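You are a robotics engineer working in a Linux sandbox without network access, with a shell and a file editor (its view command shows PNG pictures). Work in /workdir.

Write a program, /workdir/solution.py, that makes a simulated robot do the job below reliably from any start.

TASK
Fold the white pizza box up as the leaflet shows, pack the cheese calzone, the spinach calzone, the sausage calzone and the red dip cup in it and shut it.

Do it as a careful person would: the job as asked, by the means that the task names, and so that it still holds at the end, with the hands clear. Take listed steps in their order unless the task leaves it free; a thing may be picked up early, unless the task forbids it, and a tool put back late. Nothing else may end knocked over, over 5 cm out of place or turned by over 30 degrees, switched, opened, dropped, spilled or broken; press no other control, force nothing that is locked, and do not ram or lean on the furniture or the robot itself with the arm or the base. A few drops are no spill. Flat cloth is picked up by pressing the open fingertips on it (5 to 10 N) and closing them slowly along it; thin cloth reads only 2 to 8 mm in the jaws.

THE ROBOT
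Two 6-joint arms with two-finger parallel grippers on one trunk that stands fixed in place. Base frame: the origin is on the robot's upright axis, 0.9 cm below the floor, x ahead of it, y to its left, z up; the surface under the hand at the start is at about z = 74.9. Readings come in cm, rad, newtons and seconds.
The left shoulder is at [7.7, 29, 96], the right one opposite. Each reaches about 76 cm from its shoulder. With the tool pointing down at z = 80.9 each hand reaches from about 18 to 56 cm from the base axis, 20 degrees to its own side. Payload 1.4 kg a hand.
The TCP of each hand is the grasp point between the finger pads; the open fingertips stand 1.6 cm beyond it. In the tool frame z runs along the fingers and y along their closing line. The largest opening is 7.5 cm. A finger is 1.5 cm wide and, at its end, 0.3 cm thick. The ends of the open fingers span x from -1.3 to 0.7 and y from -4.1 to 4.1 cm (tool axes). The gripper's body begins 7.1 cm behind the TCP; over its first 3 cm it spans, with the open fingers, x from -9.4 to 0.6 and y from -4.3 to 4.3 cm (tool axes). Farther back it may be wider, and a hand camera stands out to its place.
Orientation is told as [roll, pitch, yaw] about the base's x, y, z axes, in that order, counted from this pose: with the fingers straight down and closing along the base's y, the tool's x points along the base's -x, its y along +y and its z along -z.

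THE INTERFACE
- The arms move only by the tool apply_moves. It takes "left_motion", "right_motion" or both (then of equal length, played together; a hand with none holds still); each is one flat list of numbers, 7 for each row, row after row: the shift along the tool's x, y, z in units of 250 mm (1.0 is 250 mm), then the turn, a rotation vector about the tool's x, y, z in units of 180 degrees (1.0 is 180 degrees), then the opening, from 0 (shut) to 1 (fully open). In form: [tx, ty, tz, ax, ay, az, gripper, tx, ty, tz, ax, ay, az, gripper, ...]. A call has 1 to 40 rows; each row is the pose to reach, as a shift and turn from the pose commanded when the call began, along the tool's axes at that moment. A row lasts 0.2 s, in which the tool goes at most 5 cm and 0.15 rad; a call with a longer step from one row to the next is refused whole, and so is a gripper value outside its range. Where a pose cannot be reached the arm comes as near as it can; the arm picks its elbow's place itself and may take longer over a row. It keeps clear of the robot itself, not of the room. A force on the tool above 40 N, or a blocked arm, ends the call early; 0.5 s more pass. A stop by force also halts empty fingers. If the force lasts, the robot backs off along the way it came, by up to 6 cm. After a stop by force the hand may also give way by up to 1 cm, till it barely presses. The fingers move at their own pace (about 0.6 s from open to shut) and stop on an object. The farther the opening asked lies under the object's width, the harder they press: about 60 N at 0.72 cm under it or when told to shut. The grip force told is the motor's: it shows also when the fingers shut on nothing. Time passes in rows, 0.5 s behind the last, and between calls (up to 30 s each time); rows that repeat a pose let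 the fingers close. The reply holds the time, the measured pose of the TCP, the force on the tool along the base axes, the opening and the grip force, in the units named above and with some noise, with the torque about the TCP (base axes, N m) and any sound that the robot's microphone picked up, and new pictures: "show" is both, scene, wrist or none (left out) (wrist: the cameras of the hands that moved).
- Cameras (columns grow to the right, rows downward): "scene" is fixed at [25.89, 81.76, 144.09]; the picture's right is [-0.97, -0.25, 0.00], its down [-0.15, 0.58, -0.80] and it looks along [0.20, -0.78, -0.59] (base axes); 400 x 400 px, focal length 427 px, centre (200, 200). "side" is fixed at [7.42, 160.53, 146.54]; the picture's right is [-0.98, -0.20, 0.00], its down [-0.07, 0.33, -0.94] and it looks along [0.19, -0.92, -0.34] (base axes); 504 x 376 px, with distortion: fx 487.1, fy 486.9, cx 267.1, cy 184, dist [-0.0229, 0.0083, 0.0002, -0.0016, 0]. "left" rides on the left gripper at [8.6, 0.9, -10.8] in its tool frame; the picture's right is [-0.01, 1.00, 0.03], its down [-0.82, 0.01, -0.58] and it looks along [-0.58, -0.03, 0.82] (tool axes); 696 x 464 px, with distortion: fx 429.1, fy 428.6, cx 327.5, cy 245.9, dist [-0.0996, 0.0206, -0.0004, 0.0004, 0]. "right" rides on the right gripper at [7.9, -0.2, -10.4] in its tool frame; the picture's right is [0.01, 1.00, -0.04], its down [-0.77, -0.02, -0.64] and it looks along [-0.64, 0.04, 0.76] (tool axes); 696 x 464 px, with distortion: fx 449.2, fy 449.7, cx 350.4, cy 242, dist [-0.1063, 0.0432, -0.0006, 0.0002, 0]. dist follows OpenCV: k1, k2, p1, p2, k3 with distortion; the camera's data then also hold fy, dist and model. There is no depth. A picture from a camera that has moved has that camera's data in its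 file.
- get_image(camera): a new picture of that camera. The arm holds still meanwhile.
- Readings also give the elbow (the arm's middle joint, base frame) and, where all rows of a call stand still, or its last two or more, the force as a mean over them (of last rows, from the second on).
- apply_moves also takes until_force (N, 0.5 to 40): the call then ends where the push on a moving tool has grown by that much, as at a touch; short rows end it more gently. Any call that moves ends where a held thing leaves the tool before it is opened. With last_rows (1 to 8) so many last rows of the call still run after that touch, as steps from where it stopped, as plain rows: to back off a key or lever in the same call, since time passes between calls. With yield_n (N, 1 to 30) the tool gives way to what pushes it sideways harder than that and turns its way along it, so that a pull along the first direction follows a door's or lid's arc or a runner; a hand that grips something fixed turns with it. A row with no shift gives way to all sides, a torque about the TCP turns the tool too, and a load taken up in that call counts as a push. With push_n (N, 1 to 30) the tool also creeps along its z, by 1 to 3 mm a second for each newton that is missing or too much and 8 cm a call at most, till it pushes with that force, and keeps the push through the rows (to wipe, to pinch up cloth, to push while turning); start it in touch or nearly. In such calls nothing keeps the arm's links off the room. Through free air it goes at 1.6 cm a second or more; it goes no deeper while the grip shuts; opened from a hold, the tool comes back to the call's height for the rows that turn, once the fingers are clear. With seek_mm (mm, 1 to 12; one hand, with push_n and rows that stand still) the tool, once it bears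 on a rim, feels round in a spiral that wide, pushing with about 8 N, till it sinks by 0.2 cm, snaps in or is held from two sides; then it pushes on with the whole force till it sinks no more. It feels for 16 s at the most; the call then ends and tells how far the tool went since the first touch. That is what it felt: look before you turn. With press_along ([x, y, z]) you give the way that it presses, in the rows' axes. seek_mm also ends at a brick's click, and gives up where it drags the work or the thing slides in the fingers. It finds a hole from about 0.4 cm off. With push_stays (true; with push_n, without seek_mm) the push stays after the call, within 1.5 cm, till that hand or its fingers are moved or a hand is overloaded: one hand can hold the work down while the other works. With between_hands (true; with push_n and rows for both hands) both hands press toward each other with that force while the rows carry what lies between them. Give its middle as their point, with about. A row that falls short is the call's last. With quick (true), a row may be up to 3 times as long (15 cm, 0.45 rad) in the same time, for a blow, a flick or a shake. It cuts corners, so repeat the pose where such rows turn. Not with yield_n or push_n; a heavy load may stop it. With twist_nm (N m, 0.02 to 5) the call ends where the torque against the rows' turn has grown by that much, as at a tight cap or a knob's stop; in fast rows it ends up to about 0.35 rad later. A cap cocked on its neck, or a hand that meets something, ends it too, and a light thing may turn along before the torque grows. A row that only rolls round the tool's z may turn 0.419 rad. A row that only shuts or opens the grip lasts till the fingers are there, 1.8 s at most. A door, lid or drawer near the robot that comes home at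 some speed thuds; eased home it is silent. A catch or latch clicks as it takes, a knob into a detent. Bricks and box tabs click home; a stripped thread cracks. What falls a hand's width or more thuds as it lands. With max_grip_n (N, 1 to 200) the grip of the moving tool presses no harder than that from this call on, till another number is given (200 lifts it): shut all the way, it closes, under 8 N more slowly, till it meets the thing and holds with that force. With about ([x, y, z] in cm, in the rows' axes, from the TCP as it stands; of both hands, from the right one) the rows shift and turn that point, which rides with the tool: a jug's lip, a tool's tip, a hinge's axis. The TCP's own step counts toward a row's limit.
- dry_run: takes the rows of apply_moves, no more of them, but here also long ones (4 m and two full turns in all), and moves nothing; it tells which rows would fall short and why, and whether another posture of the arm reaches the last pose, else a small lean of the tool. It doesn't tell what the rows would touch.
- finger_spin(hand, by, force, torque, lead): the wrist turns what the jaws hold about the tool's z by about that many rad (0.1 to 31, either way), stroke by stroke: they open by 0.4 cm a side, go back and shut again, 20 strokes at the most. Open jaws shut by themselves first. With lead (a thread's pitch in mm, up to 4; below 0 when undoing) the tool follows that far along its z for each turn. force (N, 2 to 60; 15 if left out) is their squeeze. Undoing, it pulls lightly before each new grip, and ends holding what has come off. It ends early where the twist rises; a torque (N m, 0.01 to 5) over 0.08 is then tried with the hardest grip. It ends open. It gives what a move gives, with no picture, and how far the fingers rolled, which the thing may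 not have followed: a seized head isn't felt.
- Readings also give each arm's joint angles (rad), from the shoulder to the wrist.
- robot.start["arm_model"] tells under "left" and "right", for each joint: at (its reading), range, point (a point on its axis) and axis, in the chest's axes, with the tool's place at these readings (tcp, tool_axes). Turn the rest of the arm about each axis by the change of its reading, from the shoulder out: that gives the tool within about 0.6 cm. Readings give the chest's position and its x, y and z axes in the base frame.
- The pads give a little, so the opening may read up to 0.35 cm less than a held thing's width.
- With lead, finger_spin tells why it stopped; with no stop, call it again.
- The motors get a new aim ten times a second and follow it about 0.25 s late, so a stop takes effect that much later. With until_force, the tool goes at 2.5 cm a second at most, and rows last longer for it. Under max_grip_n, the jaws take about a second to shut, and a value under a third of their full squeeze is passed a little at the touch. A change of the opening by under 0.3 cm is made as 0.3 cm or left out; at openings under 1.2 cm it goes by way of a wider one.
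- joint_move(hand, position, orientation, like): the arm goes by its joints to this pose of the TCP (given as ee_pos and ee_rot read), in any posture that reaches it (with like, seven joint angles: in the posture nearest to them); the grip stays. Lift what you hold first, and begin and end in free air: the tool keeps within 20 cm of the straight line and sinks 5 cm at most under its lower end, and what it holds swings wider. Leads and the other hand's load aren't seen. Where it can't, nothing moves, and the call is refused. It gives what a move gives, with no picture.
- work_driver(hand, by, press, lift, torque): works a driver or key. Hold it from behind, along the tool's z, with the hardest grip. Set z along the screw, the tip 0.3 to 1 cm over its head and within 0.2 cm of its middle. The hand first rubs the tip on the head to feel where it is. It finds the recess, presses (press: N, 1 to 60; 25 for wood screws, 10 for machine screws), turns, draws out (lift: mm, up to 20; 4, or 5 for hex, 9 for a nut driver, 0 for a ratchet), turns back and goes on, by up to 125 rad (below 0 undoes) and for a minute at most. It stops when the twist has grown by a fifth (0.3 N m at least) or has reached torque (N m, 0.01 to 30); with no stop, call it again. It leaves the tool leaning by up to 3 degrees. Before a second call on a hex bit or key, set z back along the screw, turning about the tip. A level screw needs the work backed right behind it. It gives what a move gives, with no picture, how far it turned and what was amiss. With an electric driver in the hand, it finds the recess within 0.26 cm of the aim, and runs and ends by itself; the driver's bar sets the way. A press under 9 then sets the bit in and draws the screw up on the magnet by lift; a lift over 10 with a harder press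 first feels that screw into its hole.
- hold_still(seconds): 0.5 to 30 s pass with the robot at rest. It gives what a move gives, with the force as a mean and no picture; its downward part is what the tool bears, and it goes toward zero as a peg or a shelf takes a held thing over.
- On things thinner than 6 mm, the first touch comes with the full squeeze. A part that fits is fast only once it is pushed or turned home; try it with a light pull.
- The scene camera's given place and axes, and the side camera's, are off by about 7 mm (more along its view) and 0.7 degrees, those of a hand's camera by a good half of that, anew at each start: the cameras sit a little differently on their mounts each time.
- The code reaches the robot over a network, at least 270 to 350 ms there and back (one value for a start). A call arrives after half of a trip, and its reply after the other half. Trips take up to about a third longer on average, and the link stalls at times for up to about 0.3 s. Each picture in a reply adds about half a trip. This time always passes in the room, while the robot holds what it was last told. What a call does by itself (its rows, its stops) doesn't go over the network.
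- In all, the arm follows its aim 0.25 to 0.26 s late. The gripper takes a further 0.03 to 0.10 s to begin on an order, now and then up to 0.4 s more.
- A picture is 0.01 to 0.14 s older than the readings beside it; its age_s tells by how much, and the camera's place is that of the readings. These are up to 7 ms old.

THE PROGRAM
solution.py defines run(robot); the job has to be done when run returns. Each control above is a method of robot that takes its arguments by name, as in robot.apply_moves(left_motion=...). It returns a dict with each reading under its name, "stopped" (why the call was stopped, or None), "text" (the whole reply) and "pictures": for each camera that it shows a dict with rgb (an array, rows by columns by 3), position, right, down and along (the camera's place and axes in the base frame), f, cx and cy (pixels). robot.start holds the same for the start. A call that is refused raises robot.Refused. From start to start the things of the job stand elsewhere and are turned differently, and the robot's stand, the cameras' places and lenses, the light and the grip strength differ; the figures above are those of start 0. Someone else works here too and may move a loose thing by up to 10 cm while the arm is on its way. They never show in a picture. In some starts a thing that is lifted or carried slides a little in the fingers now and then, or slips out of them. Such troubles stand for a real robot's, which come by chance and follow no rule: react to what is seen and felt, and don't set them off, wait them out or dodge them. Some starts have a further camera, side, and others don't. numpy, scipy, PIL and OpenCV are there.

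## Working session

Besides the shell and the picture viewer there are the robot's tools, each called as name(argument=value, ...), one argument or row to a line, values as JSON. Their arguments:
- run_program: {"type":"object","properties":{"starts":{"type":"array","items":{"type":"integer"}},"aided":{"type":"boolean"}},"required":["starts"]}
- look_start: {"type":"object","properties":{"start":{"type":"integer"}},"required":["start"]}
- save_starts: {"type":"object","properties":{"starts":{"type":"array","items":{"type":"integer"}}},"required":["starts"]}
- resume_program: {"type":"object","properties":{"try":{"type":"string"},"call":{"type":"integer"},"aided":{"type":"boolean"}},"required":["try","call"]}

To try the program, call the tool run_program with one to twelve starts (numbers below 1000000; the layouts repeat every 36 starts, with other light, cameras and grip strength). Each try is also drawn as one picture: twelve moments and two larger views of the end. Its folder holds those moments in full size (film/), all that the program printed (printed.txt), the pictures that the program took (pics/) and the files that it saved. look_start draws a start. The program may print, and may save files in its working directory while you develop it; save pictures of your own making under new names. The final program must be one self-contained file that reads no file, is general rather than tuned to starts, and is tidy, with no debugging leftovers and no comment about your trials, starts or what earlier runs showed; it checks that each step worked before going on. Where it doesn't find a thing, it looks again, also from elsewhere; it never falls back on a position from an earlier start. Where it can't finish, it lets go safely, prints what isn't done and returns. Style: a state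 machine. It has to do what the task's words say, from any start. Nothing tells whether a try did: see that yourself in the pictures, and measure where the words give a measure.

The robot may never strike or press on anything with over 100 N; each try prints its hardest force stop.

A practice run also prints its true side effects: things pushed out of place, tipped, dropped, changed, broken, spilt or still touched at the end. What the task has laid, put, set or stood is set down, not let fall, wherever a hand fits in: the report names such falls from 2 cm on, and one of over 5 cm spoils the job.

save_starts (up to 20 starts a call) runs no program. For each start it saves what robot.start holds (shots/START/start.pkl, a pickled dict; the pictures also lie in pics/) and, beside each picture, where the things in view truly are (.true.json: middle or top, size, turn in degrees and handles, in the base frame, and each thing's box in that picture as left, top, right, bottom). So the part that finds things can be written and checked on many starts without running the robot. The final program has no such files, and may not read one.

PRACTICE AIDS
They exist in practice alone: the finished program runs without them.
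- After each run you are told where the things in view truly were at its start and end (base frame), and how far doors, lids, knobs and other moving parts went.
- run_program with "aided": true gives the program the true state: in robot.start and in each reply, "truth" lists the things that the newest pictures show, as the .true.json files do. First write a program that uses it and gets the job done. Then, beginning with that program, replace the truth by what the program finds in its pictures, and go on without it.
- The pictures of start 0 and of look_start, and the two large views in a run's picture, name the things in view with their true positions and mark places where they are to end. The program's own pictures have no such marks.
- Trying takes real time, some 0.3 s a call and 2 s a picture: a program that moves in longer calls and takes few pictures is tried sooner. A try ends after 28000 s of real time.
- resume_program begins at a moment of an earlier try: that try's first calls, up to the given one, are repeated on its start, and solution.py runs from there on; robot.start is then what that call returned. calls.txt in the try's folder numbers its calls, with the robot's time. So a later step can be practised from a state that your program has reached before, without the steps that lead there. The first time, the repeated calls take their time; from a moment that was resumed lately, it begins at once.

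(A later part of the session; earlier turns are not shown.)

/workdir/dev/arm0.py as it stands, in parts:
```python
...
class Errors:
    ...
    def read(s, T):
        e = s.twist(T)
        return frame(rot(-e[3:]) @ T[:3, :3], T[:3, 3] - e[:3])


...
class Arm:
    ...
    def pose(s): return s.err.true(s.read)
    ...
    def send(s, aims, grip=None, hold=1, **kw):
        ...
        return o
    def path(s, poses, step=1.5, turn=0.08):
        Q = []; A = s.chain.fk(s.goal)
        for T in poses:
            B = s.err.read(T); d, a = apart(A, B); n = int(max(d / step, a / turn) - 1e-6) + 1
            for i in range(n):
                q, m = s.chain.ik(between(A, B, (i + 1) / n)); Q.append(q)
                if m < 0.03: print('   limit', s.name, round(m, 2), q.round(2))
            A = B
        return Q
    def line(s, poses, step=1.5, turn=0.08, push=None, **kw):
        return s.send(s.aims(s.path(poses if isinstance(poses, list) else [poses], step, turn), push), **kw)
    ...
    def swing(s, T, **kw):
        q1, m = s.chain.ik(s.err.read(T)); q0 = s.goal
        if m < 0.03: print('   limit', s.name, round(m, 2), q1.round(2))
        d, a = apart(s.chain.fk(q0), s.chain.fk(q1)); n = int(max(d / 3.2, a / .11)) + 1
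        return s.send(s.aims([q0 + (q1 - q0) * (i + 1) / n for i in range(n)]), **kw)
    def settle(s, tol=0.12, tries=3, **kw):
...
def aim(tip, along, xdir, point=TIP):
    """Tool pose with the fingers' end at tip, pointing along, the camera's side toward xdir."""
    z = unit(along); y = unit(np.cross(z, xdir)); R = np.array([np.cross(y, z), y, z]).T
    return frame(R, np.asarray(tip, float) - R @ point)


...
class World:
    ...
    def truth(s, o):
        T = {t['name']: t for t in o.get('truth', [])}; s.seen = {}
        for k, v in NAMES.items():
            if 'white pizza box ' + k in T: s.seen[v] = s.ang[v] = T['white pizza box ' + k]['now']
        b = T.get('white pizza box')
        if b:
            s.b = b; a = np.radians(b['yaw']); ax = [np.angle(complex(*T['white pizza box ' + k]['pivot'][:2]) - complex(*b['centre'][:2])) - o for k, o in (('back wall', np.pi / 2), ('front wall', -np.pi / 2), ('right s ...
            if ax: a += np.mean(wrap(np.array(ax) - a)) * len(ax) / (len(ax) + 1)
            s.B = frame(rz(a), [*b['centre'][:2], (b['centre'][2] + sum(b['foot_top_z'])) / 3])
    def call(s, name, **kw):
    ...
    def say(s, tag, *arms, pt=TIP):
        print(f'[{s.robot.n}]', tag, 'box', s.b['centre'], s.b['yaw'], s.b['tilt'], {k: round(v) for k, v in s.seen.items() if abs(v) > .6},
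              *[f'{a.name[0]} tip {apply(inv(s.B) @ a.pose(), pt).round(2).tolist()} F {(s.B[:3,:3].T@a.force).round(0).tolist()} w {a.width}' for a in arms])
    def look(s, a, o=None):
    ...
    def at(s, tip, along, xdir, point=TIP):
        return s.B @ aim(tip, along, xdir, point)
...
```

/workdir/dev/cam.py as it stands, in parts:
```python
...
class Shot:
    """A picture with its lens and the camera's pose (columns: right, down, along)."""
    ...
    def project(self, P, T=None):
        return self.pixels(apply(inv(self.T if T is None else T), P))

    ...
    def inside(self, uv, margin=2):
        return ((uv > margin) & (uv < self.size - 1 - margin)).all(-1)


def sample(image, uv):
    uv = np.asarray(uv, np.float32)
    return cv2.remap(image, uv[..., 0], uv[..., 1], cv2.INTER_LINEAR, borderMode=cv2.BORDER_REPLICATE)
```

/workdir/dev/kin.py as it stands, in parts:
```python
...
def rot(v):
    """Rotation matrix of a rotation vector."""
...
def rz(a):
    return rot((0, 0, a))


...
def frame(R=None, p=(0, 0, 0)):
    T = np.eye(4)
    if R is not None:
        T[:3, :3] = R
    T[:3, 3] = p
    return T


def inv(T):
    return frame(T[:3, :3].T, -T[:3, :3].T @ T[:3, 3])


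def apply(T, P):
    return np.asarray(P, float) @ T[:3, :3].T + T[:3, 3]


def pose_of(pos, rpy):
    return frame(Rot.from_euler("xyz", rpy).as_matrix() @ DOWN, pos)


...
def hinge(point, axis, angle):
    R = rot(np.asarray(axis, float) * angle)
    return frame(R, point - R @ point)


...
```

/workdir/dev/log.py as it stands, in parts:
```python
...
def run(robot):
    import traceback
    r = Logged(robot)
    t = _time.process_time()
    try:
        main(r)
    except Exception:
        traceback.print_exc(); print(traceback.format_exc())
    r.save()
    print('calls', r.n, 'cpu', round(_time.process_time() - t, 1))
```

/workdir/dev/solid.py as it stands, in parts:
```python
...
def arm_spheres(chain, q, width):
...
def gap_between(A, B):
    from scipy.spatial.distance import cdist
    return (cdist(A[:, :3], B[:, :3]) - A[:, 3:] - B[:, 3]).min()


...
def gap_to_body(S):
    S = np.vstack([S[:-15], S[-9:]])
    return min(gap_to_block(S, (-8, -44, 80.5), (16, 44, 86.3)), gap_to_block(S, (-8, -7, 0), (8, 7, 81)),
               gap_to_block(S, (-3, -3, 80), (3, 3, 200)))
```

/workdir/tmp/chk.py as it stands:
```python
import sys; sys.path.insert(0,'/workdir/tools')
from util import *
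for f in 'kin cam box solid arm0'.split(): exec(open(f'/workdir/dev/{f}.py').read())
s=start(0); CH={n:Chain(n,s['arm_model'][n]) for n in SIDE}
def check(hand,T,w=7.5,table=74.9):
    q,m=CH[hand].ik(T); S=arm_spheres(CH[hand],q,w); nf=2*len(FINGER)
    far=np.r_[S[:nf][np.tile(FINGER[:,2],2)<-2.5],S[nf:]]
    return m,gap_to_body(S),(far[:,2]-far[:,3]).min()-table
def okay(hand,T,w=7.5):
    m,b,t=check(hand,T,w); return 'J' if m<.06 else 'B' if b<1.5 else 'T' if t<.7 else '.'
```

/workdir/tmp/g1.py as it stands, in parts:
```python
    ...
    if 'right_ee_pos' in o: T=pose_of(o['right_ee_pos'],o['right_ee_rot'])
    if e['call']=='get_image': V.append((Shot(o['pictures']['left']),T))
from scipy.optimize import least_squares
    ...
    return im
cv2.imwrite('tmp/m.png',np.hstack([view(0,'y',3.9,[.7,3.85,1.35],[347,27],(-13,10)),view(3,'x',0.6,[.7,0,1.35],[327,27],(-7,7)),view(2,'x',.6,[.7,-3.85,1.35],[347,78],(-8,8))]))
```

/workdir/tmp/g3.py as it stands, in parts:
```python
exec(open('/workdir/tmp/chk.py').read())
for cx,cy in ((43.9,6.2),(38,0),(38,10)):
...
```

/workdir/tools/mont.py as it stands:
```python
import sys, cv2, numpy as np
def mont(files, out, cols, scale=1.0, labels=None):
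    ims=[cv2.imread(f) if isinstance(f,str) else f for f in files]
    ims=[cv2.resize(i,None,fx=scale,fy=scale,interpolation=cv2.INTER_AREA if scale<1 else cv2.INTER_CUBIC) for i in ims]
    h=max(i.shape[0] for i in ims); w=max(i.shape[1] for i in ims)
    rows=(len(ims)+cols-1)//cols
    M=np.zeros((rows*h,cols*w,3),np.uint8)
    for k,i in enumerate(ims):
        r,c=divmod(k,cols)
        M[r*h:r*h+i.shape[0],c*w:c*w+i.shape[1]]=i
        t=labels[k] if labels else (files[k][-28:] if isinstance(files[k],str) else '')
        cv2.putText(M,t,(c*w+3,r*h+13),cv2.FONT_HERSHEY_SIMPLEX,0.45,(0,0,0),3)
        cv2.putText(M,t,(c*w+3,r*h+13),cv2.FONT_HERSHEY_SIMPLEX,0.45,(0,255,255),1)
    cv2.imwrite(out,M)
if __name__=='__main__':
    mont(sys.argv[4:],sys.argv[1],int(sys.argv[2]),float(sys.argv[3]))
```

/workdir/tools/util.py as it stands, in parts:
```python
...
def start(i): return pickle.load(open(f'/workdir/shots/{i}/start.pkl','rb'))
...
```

```bash
cd /workdir; python3 - <<'E'
s=open('dev/arm0.py').read()
s=s.replace("""                if m < 0.03: print('   limit', s.name, round(m, 2), q.round(2))
""","""                s.vet(q, m)
""")
s=s.replace("""        if m < 0.03: print('   limit', s.name, round(m, 2), q1.round(2))
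""","""        for t in np.linspace(.1, 1, 10): s.vet(q0 + (q1 - q0) * t, m)
""")
s=s.replace("""    def path(s,""","""    def vet(s, q, m):
        o = s.W.arms['left' if s.name == 'right' else 'right']; S = arm_spheres(s.chain, q, s.width)
        b, g = gap_to_body(S), gap_between(S, arm_spheres(o.chain, o.q, o.width))
        if m < 0.02 or b < .8 or g < .3: raise RuntimeError(f'{s.name} margin {m:.2f} body {b:.1f} other {g:.1f} q {q.round(2)}')
    def path(s,""")
open('dev/arm0.py','w').write(s)
E
cat > dev/e3.py <<'E'
def main(robot):
    W=World(robot); L,R=W.L,W.R
    R.swing(pose_of([28,-42,97],[0,-.1,-.3]))
    for p,al,x in (([3,-3,16],[0,0.1,-1],[1,-.4,0]),([6,-10,11],[-.1,.2,-1],[.6,-1,0]),([12,-3,8],[.1,.36,-1],[0,-1,0])):
        W.look(L,L.swing(W.at(p,al,x),show='wrist'))
    s=1; N='side+'
    for F,G,top,turn in ((15,6,15,.14),(15,6,25,.14),(18,10,35,.14),(18,10,48,.14)):
        w=6.9; lean=3
        R0=rot([0,s*np.radians(lean),0])@aim([0,0,0],[0,.4,-1],[0,-1,0])[:3,:3]
        sg=s*np.sign(R0[0,1])
        inner=lambda w:np.array([.6,-sg*(w/2+.1),1.45]); outer=lambda w:np.array([.6,sg*w/2,1.45])
        P=lambda x,z,w:W.B@frame(R0,np.array([s*x,-2,z])-R0@inner(w))
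        st=lambda:f"[{W.ang[N]} w{L.width:.2f} g{W.o['left_gripper_force']:.0f} i{apply(inv(W.B)@L.pose(),inner(L.width))[::2].round(2)} o{apply(inv(W.B)@L.pose(),outer(L.width))[::2].round(2)}]"
        L.spot=np.zeros(3)
        L.line(P(9.1,3.5,w),grip=w/7.5,max_grip_n=200); L.settle(); L.line(P(9.1,.2,w),step=.7); 
        L.line(P(9.1,.2,w),push=[0,0,-F],hold=2); print((F,G,top,turn),'down',st())
        L.send([],grip=0,hold=5,max_grip_n=G); print('  shut',st(),W.b['centre'],W.b['yaw'])
        T0=L.pose(); c=apply(T0,inner(L.width)); ax=W.B[:3,:3]@[0,-s,0]; L.spot=inner(L.width); L.goal=L.q.copy()
        n=int(np.radians(top)/turn)+1
        L.line([hinge(c,ax,np.radians(top)*(i+1)/n)@T0 for i in range(n)],turn=.15,push=[0,0,-F],hold=0,show='wrist'); print('  ',top,st())
        for k in range(2): L.send([],hold=4); print('    wait',st())
        L.send([],grip=1,hold=3,max_grip_n=200); print('    open',st())
        L.line(L.pose()@frame(None,[0,0,-2])); L.line(frame(None,[0,0,6])@L.pose()); print('  rest',W.ang[N],W.b['centre'],W.b['yaw'])
        if W.ang[N]>30: break
        L.line(P(7,7,7.5)); L.line(P(7,.2,7.5),push=[0,0,-4]); L.line(P(7,3.5,7.5)); print('  flat',W.ang[N])
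    W.say('end')
E
./mk kin cam box solid arm0 e3
```

```text
(no output)
```

run_program(
  starts=[17],
  aided=true,
)

```text
start 17: the program ran to its end; ended at 119 s after 53 calls; force stops 0; side effects: none; picture: runs/014_start17/film.png
truly, at the start (base frame, cm): white pizza box middle [43.9, 6.2, 75.1], turned -168.0 degrees; cheese calzone middle [25.9, 32.6, 76.0], turned -116.0 degrees; white pizza box inside top [43.9, 6.0, 75.2], turned -168.0 degrees; spinach calzone middle [46.2, 42.5, 76.0], turned 97.0 degrees; sausage calzone middle [65.9, -33.4, 76.0], turned -55.0 degrees; red dip cup middle [38.4, -35.6, 76.2], turned -74.0 degrees; white pizza box right back ear middle [34.1, -9.4, 75.1], turned to 0.0 degrees (shut 90.0, open 0.0); white pizza box front wall middle [41.1, 19.2, 75.1], turned to -0.0 degrees (shut 90.0, open 0.0); white pizza box right front ear middle [28.6, 16.5, 75.1], turned to -0.0 degrees (shut 90.0, open 0.0); white pizza box wall top middle [40.4, 22.2, 75.1], turned to -0.0 degrees (shut 90.0, open 0.0); white pizza box inner wall middle [39.8, 25.0, 75.1], turned to 0.0 degrees (shut 90.0, open 0.0); white pizza box right side middle [31.3, 3.5, 75.1], turned to 0.0 degrees (shut 90.0, open 0.0); white pizza box right lid wing middle [37.8, -22.2, 75.1], turned to 0.0 degrees (shut 90.0, open 0.0); white pizza box back wall middle [46.6, -6.8, 75.1], turned to -0.0 degrees (shut 90.0, open 0.0); white pizza box left front ear middle [53.6, 21.8, 75.1], turned to -0.0 degrees (shut 90.0, open 0.0); white pizza box lid middle [49.3, -19.3, 75.1], turned to 0.0 degrees (shut 90.0, open 0.0)
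truly, at the end (base frame, cm): white pizza box middle [43.8, 4.9, 75.1], turned -168.0 degrees; cheese calzone middle [25.9, 32.6, 76.0], turned -116.0 degrees; white pizza box inside top [43.8, 4.8, 75.2], turned -168.0 degrees; spinach calzone middle [46.2, 42.5, 76.0], turned 97.0 degrees; sausage calzone middle [65.9, -33.4, 76.0], turned -55.0 degrees; red dip cup middle [38.4, -35.6, 76.2], turned -74.0 degrees; white pizza box right side middle [31.6, 2.4, 76.5], turned to 31.1 degrees (shut 90.0, open 0.0); white pizza box right front ear middle [28.9, 15.3, 76.5], turned to 0.0 degrees (shut 90.0, open 0.0); white pizza box front wall middle [41.0, 18.0, 75.1], turned to 0.2 degrees (shut 90.0, open 0.0); white pizza box right back ear middle [34.3, -10.6, 76.5], turned to 0.0 degrees (shut 90.0, open 0.0); white pizza box wall top middle [40.4, 20.9, 75.1], turned to 0.0 degrees (shut 90.0, open 0.0); white pizza box back wall middle [46.5, -8.1, 75.1], turned to -0.0 degrees (shut 90.0, open 0.0); white pizza box inner wall middle [39.8, 23.8, 75.1], turned to 0.0 degrees (shut 90.0, open 0.0); white pizza box left side middle [56.3, 7.6, 75.1], turned to 0.0 degrees (shut 90.0, open 0.0); white pizza box left front ear middle [53.6, 20.5, 75.1], turned to 0.0 degrees (shut 90.0, open 0.0); white pizza box left back ear middle [59.0, -5.4, 75.1], turned to 0.0 degrees (shut 90.0, open 0.0)
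truly, parts that move: white pizza box right back ear turns from 90 (shut) to 0 (open) degrees: 0 at the start, 0 to 0 on the way, 0 at the end; white pizza box front wall turns from 90 (shut) to 0 (open) degrees: -0 at the start, -0 to 0.2 on the way, 0.2 at the end; white pizza box right front ear turns from 90 (shut) to 0 (open) degrees: -0 at the start, -0 to -0 on the way, 0 at the end; white pizza box wall top turns from 90 (shut) to 0 (open) degrees: -0 at the start, -0 to -0 on the way, 0 at the end; white pizza box inner wall turns from 90 (shut) to 0 (open) degrees: 0 at the start, 0 to 0 on the way, 0 at the end; white pizza box right side turns from 90 (shut) to 0 (open) degrees: 0 at the start, 0 to 60 on the way, 31.1 at the end; white pizza box right lid wing turns from 90 (shut) to 0 (open) degrees: 0 at the start, 0 to 0 on the way, 0 at the end; white pizza box back wall turns from 90 (shut) to 0 (open) degrees: -0 at the start, -0 to 0.1 on the way, -0 at the end
rest 11.8 [42.9, 5.5, 75.1] -168.0
  flat 11.9
(18, 10, 48, 0.14) down [11.9 w6.87 g0 i[ 9.23 -0.04] o[16.19 -0.43]]
  shut [11.9 w5.58 g8 i[ 9.39 -0.08] o[15.06 -0.39]] [43.2, 4.9, 75.1] -167.0
   48 [60.0 w4.80 g9 i[9.65 0.82] o[13.15  4.26]]
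    wait [60.0 w4.80 g9 i[9.65 0.82] o[13.15  4.26]]
    wait [60.0 w4.80 g9 i[9.65 0.82] o[13.15  4.26]]
    open [31.1 w7.35 g0 i[9.6 0.8] o[14.64  6.28]]
Traceback (most recent call last):
  File "solution.py", line 570, in run
    main(r)
    ~~~~^^^
  File "solution.py", line 536, in main
    L.line(L.pose()@frame(None,[0,0,-2])); L.line(frame(None,[0,0,6])@L.pose()); print('  rest',W.ang[N],W.b['centre'],W.b['yaw'])
                                           ~~~~~~^^^^^^^^^^^^^^^^^^^^^^^^^^^^^^
  File "solution.py", line 445, in line
    return s.send(s.aims(s.path(poses if isinstance(poses, list) else [poses], step, turn), push), **kw)
                         ~~~~~~^^^^^^^^^^^^^^^^^^^^^^^^^^^^^^^^^^^^^^^^^^^^^^^^^^^^^^^^^^^
  File "solution.py", line 441, in path
    s.vet(q, m)
    ~~~~~^^^^^^
  File "solution.py", line 434, in vet
    if m < 0.02 or b < .8 or g < .3: raise RuntimeError(f'{s.name} margin {m:.2f} body {b:.1f} other {g:.1f} q {q.round(2)}')
                                     ^^^^^^^^^^^^^^^^^^^^^^^^^^^^^^^^^^^^^^^^^^^^^^^^^^^^^^^^^^^^^^^^^^^^^^^^^^^^^^^^^^^^^^^^
RuntimeError: left margin 0.02 body 14.0 other 38.0 q [-0.45  0.97  1.15  1.52  0.83  0.9 ]
Traceback (most recent call last):
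  File "solution.py", line 570, in run
    main(r)
    ~~~~^^^
  File "solution.py", line 536, in main
    L.line(L.pose()@frame(None,[0,0,-2])); L.line(frame(None,[0,0,6])@L.pose()); print('  rest',W.ang[N],W.b['centre'],W.b['yaw'])
                                           ~~~~~~^^^^^^^^^^^^^^^^^^^^^^^^^^^^^^
  File "solution.py", line 445, in line
    return s.send(s.aims(s.path(poses if isinstance(poses, list) else [poses], step, turn), push), **kw)
                         ~~~~~~^^^^^^^^^^^^^^^^^^^^^^^^^^^^^^^^^^^^^^^^^^^^^^^^^^^^^^^^^^^
  File "solution.py", line 441, in path
    s.vet(q, m)
    ~~~~~^^^^^^
  File "solution.py", line 434, in vet
    if m < 0.02 or b < .8 or g < .3: raise RuntimeError(f'{s.name} margin {m:.2f} body {b:.1f} other {g:.1f} q {q.round(2)}')
                                     ^^^^^^^^^^^^^^^^^^^^^^^^^^^^^^^^^^^^^^^^^^^^^^^^^^^^^^^^^^^^^^^^^^^^^^^^^^^^^^^^^^^^^^^^
RuntimeError: left margin 0.02 body 14.0 other 38.0 q [-0.45  0.97  1.15  1.52  0.83  0.9 ]

calls 53 cpu 0.6
```

```bash
cd /workdir; head -32 runs/014_start17/printed.txt | cut -c1-130; sed -i 's/traceback.print_exc(); print(traceback.format_exc())/print(*[l for l in traceback.format_exc().split("\\n") if l.strip(" ~^")][-9:],sep="\\n")/' dev/log.py
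```

```text
mount left [-0.47320315 -0.44581164  0.53974041]
look left 145 0.12 [ 0.06 -0.32 -0.15] [-0.3 -2.9 -2.4]
look left 229 0.14 [-0.12 -0.26  0.21] [ 0.4 -0.3 -0.1]
look left 152 0.19 [ 0.15 -0.26 -0.11] [-0.3 -0.5  0.6]
(15, 6, 15, 0.14) down [0.0 w6.87 g0 i[ 9.23 -0.02] o[16.19 -0.4 ]]
  shut [-0.0 w5.61 g4 i[ 9.57 -0.02] o[15.27 -0.34]] [43.5, 6.2, 75.1] -168.0
   15 [14.6 w5.19 g9 i[9.91 0.2 ] o[15.09  1.25]]
    wait [14.5 w5.19 g9 i[9.91 0.2 ] o[15.09  1.25]]
    wait [14.5 w5.19 g9 i[9.91 0.2 ] o[15.09  1.25]]
    open [1.0 w7.41 g0 i[9.78 0.25] o[17.07  2.07]]
  rest 1.0 [43.5, 6.2, 75.1] -168.0
  flat 1.0
(15, 6, 25, 0.14) down [1.0 w6.87 g0 i[ 9.19 -0.  ] o[16.15 -0.38]]
  shut [0.9 w5.70 g6 i[ 9.47 -0.06] o[15.26 -0.37]] [43.2, 6.1, 75.1] -167.0
   25 [1.0 w4.14 g0 i[9.48 0.42] o[13.44  1.94]]
    wait [1.0 w1.17 g0 i[9.84 0.41] o[11.03  0.85]]
    wait [1.0 w0.00 g0 i[9.94 0.38] o[10.04  0.42]]
    open [1.0 w7.38 g0 i[9.61 0.52] o[16.21  4.04]]
  rest 1.0 [42.2, 5.8, 75.1] -168.0
  flat 1.0
(18, 10, 35, 0.14) down [1.0 w6.84 g0 i[ 9.25 -0.04] o[16.18 -0.43]]
  shut [1.0 w5.52 g7 i[ 9.6  -0.07] o[15.21 -0.38]] [42.5, 5.3, 75.1] -167.0
   35 [36.5 w5.19 g6 i[9.56 0.54] o[14.11  3.24]]
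    wait [33.8 w4.83 g11 i[9.94 0.61] o[14.14  3.19]]
    wait [33.8 w4.83 g12 i[9.94 0.61] o[14.14  3.19]]
    open [11.8 w7.38 g0 i[9.81 0.53] o[15.98  4.76]]
  rest 11.8 [42.9, 5.5, 75.1] -168.0
  flat 11.9
(18, 10, 48, 0.14) down [11.9 w6.87 g0 i[ 9.23 -0.04] o[16.19 -0.43]]
  shut [11.9 w5.58 g8 i[ 9.39 -0.08] o[15.06 -0.39]] [43.2, 4.9, 75.1] -167.0
   48 [60.0 w4.80 g9 i[9.65 0.82] o[13.15  4.26]]
    wait [60.0 w4.80 g9 i[9.65 0.82] o[13.15  4.26]]
```

```bash
cd /workdir; cat > tmp/g4.py <<'E'
exec(open('/workdir/tmp/chk.py').read())
ims=[]; s=2.0
for i in range(36):
    st=start(i); T=truth(i); b=T['white pizza box']; z=b['foot_top_z'][0]
    X,Y=np.meshgrid(np.arange(95,5,-1/s),np.arange(65,-65,-1/s),indexing='ij'); P=np.stack([X,Y,0*X+z],-1)
    im=np.zeros(X.shape+(3,),np.uint8)
    for c in ('side','scene'):
        sh=Shot(st['pictures'][c]); uv=sh.project(P); m=sh.inside(uv); im[m]=sample(sh.rgb[:,:,::-1].copy(),uv)[m]
    px=lambda p:np.c_[(65-p[:,1])*s,(95-p[:,0])*s].round().astype(np.int32)
    for n,t in T.items():
        if 'size' in t and 'centre' in t:
            o=np.array([[1,1],[1,-1],[-1,-1],[-1,1]])*t['size'][:2]/2@rz(np.radians(t['yaw']))[:2,:2].T+t['centre'][:2]
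            cv2.polylines(im,[px(o)],True,(255,0,0) if n=='leaflet' else (0,0,255),1)
    cv2.polylines(im,[px(np.array([[20,65],[20,-65]])),px(np.array([[40,65],[40,-65]])),px(np.array([[5,0],[95,0]]))],False,(0,200,0),1)
    cv2.putText(im,str(i),(2,14),0,.5,(0,255,255),2); ims.append(im)
cv2.imwrite('tmp/m.png',np.vstack([np.hstack(ims[k:k+6]) for k in range(0,36,6)]))
E
python3 tmp/g4.py
```

```text
(no output)
```

View /workdir/tmp/m.png

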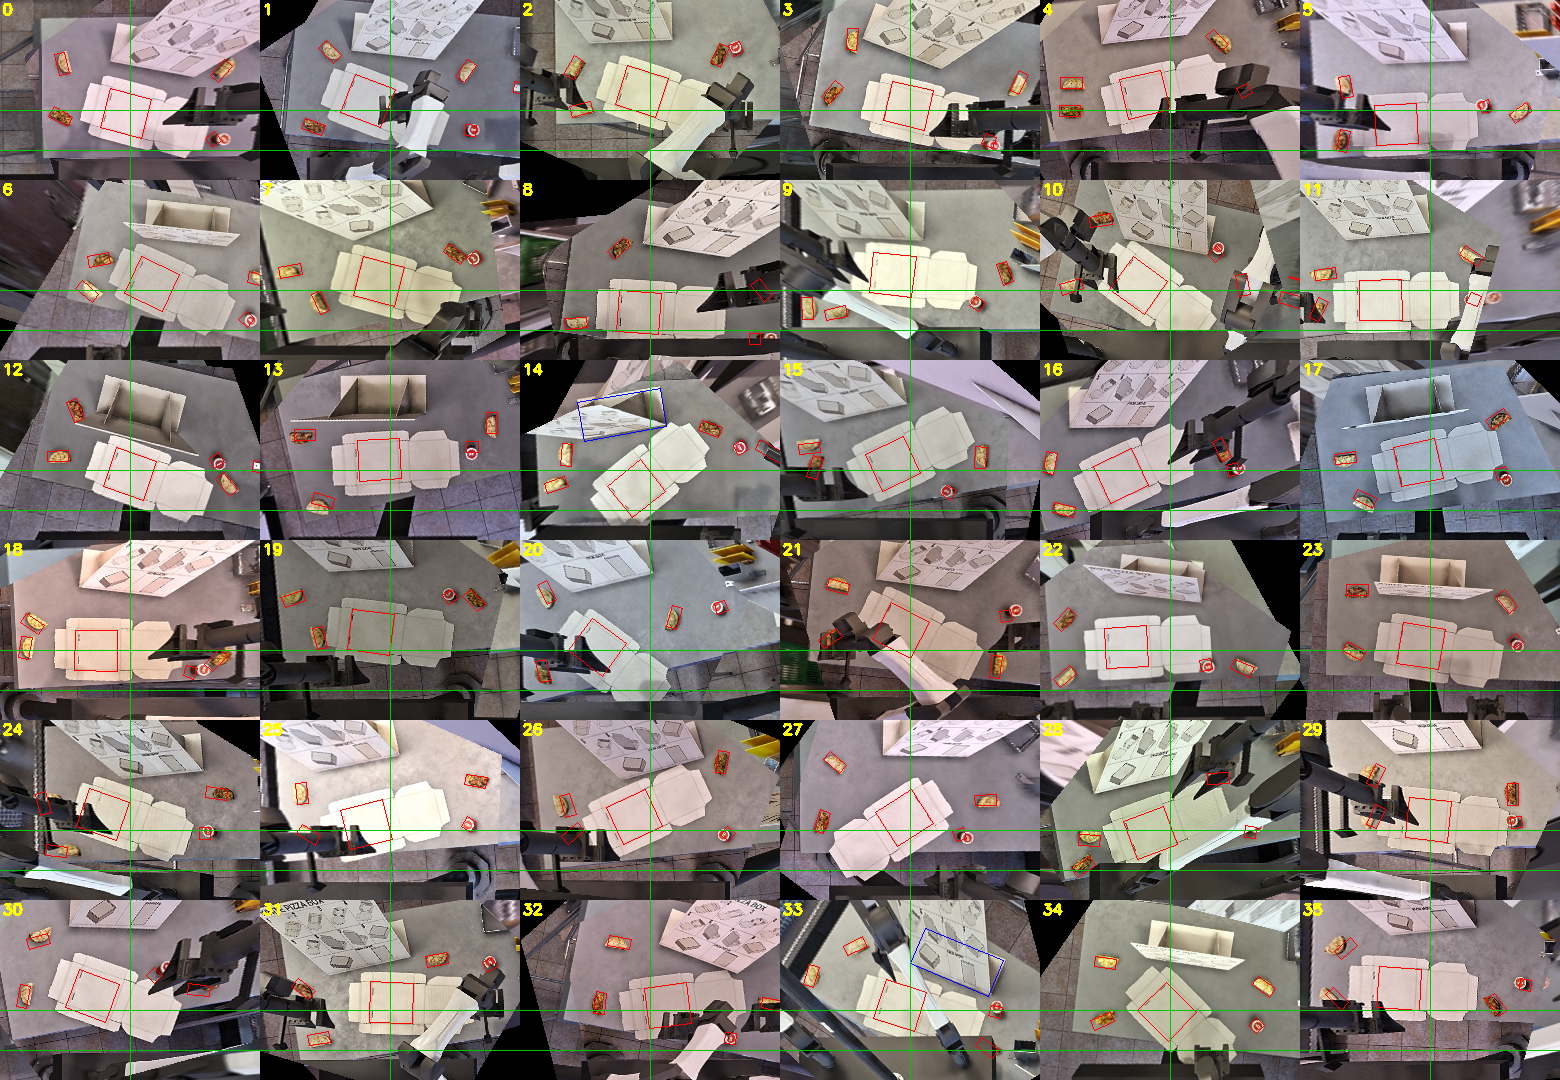

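```bash
cd /workdir; ls runs/014_start17/pics | grep png; python3 tools/mont.py tmp/m.png 2 1 $(ls runs/014_start17/pics/*left.png | tail -2)
```

```text
000_left.png
000_right.png
000_scene.png
000_side.png
002_left.png
003_left.png
005_left.png
013_left.png
030_left.png
048_left.png
066_left.png
```

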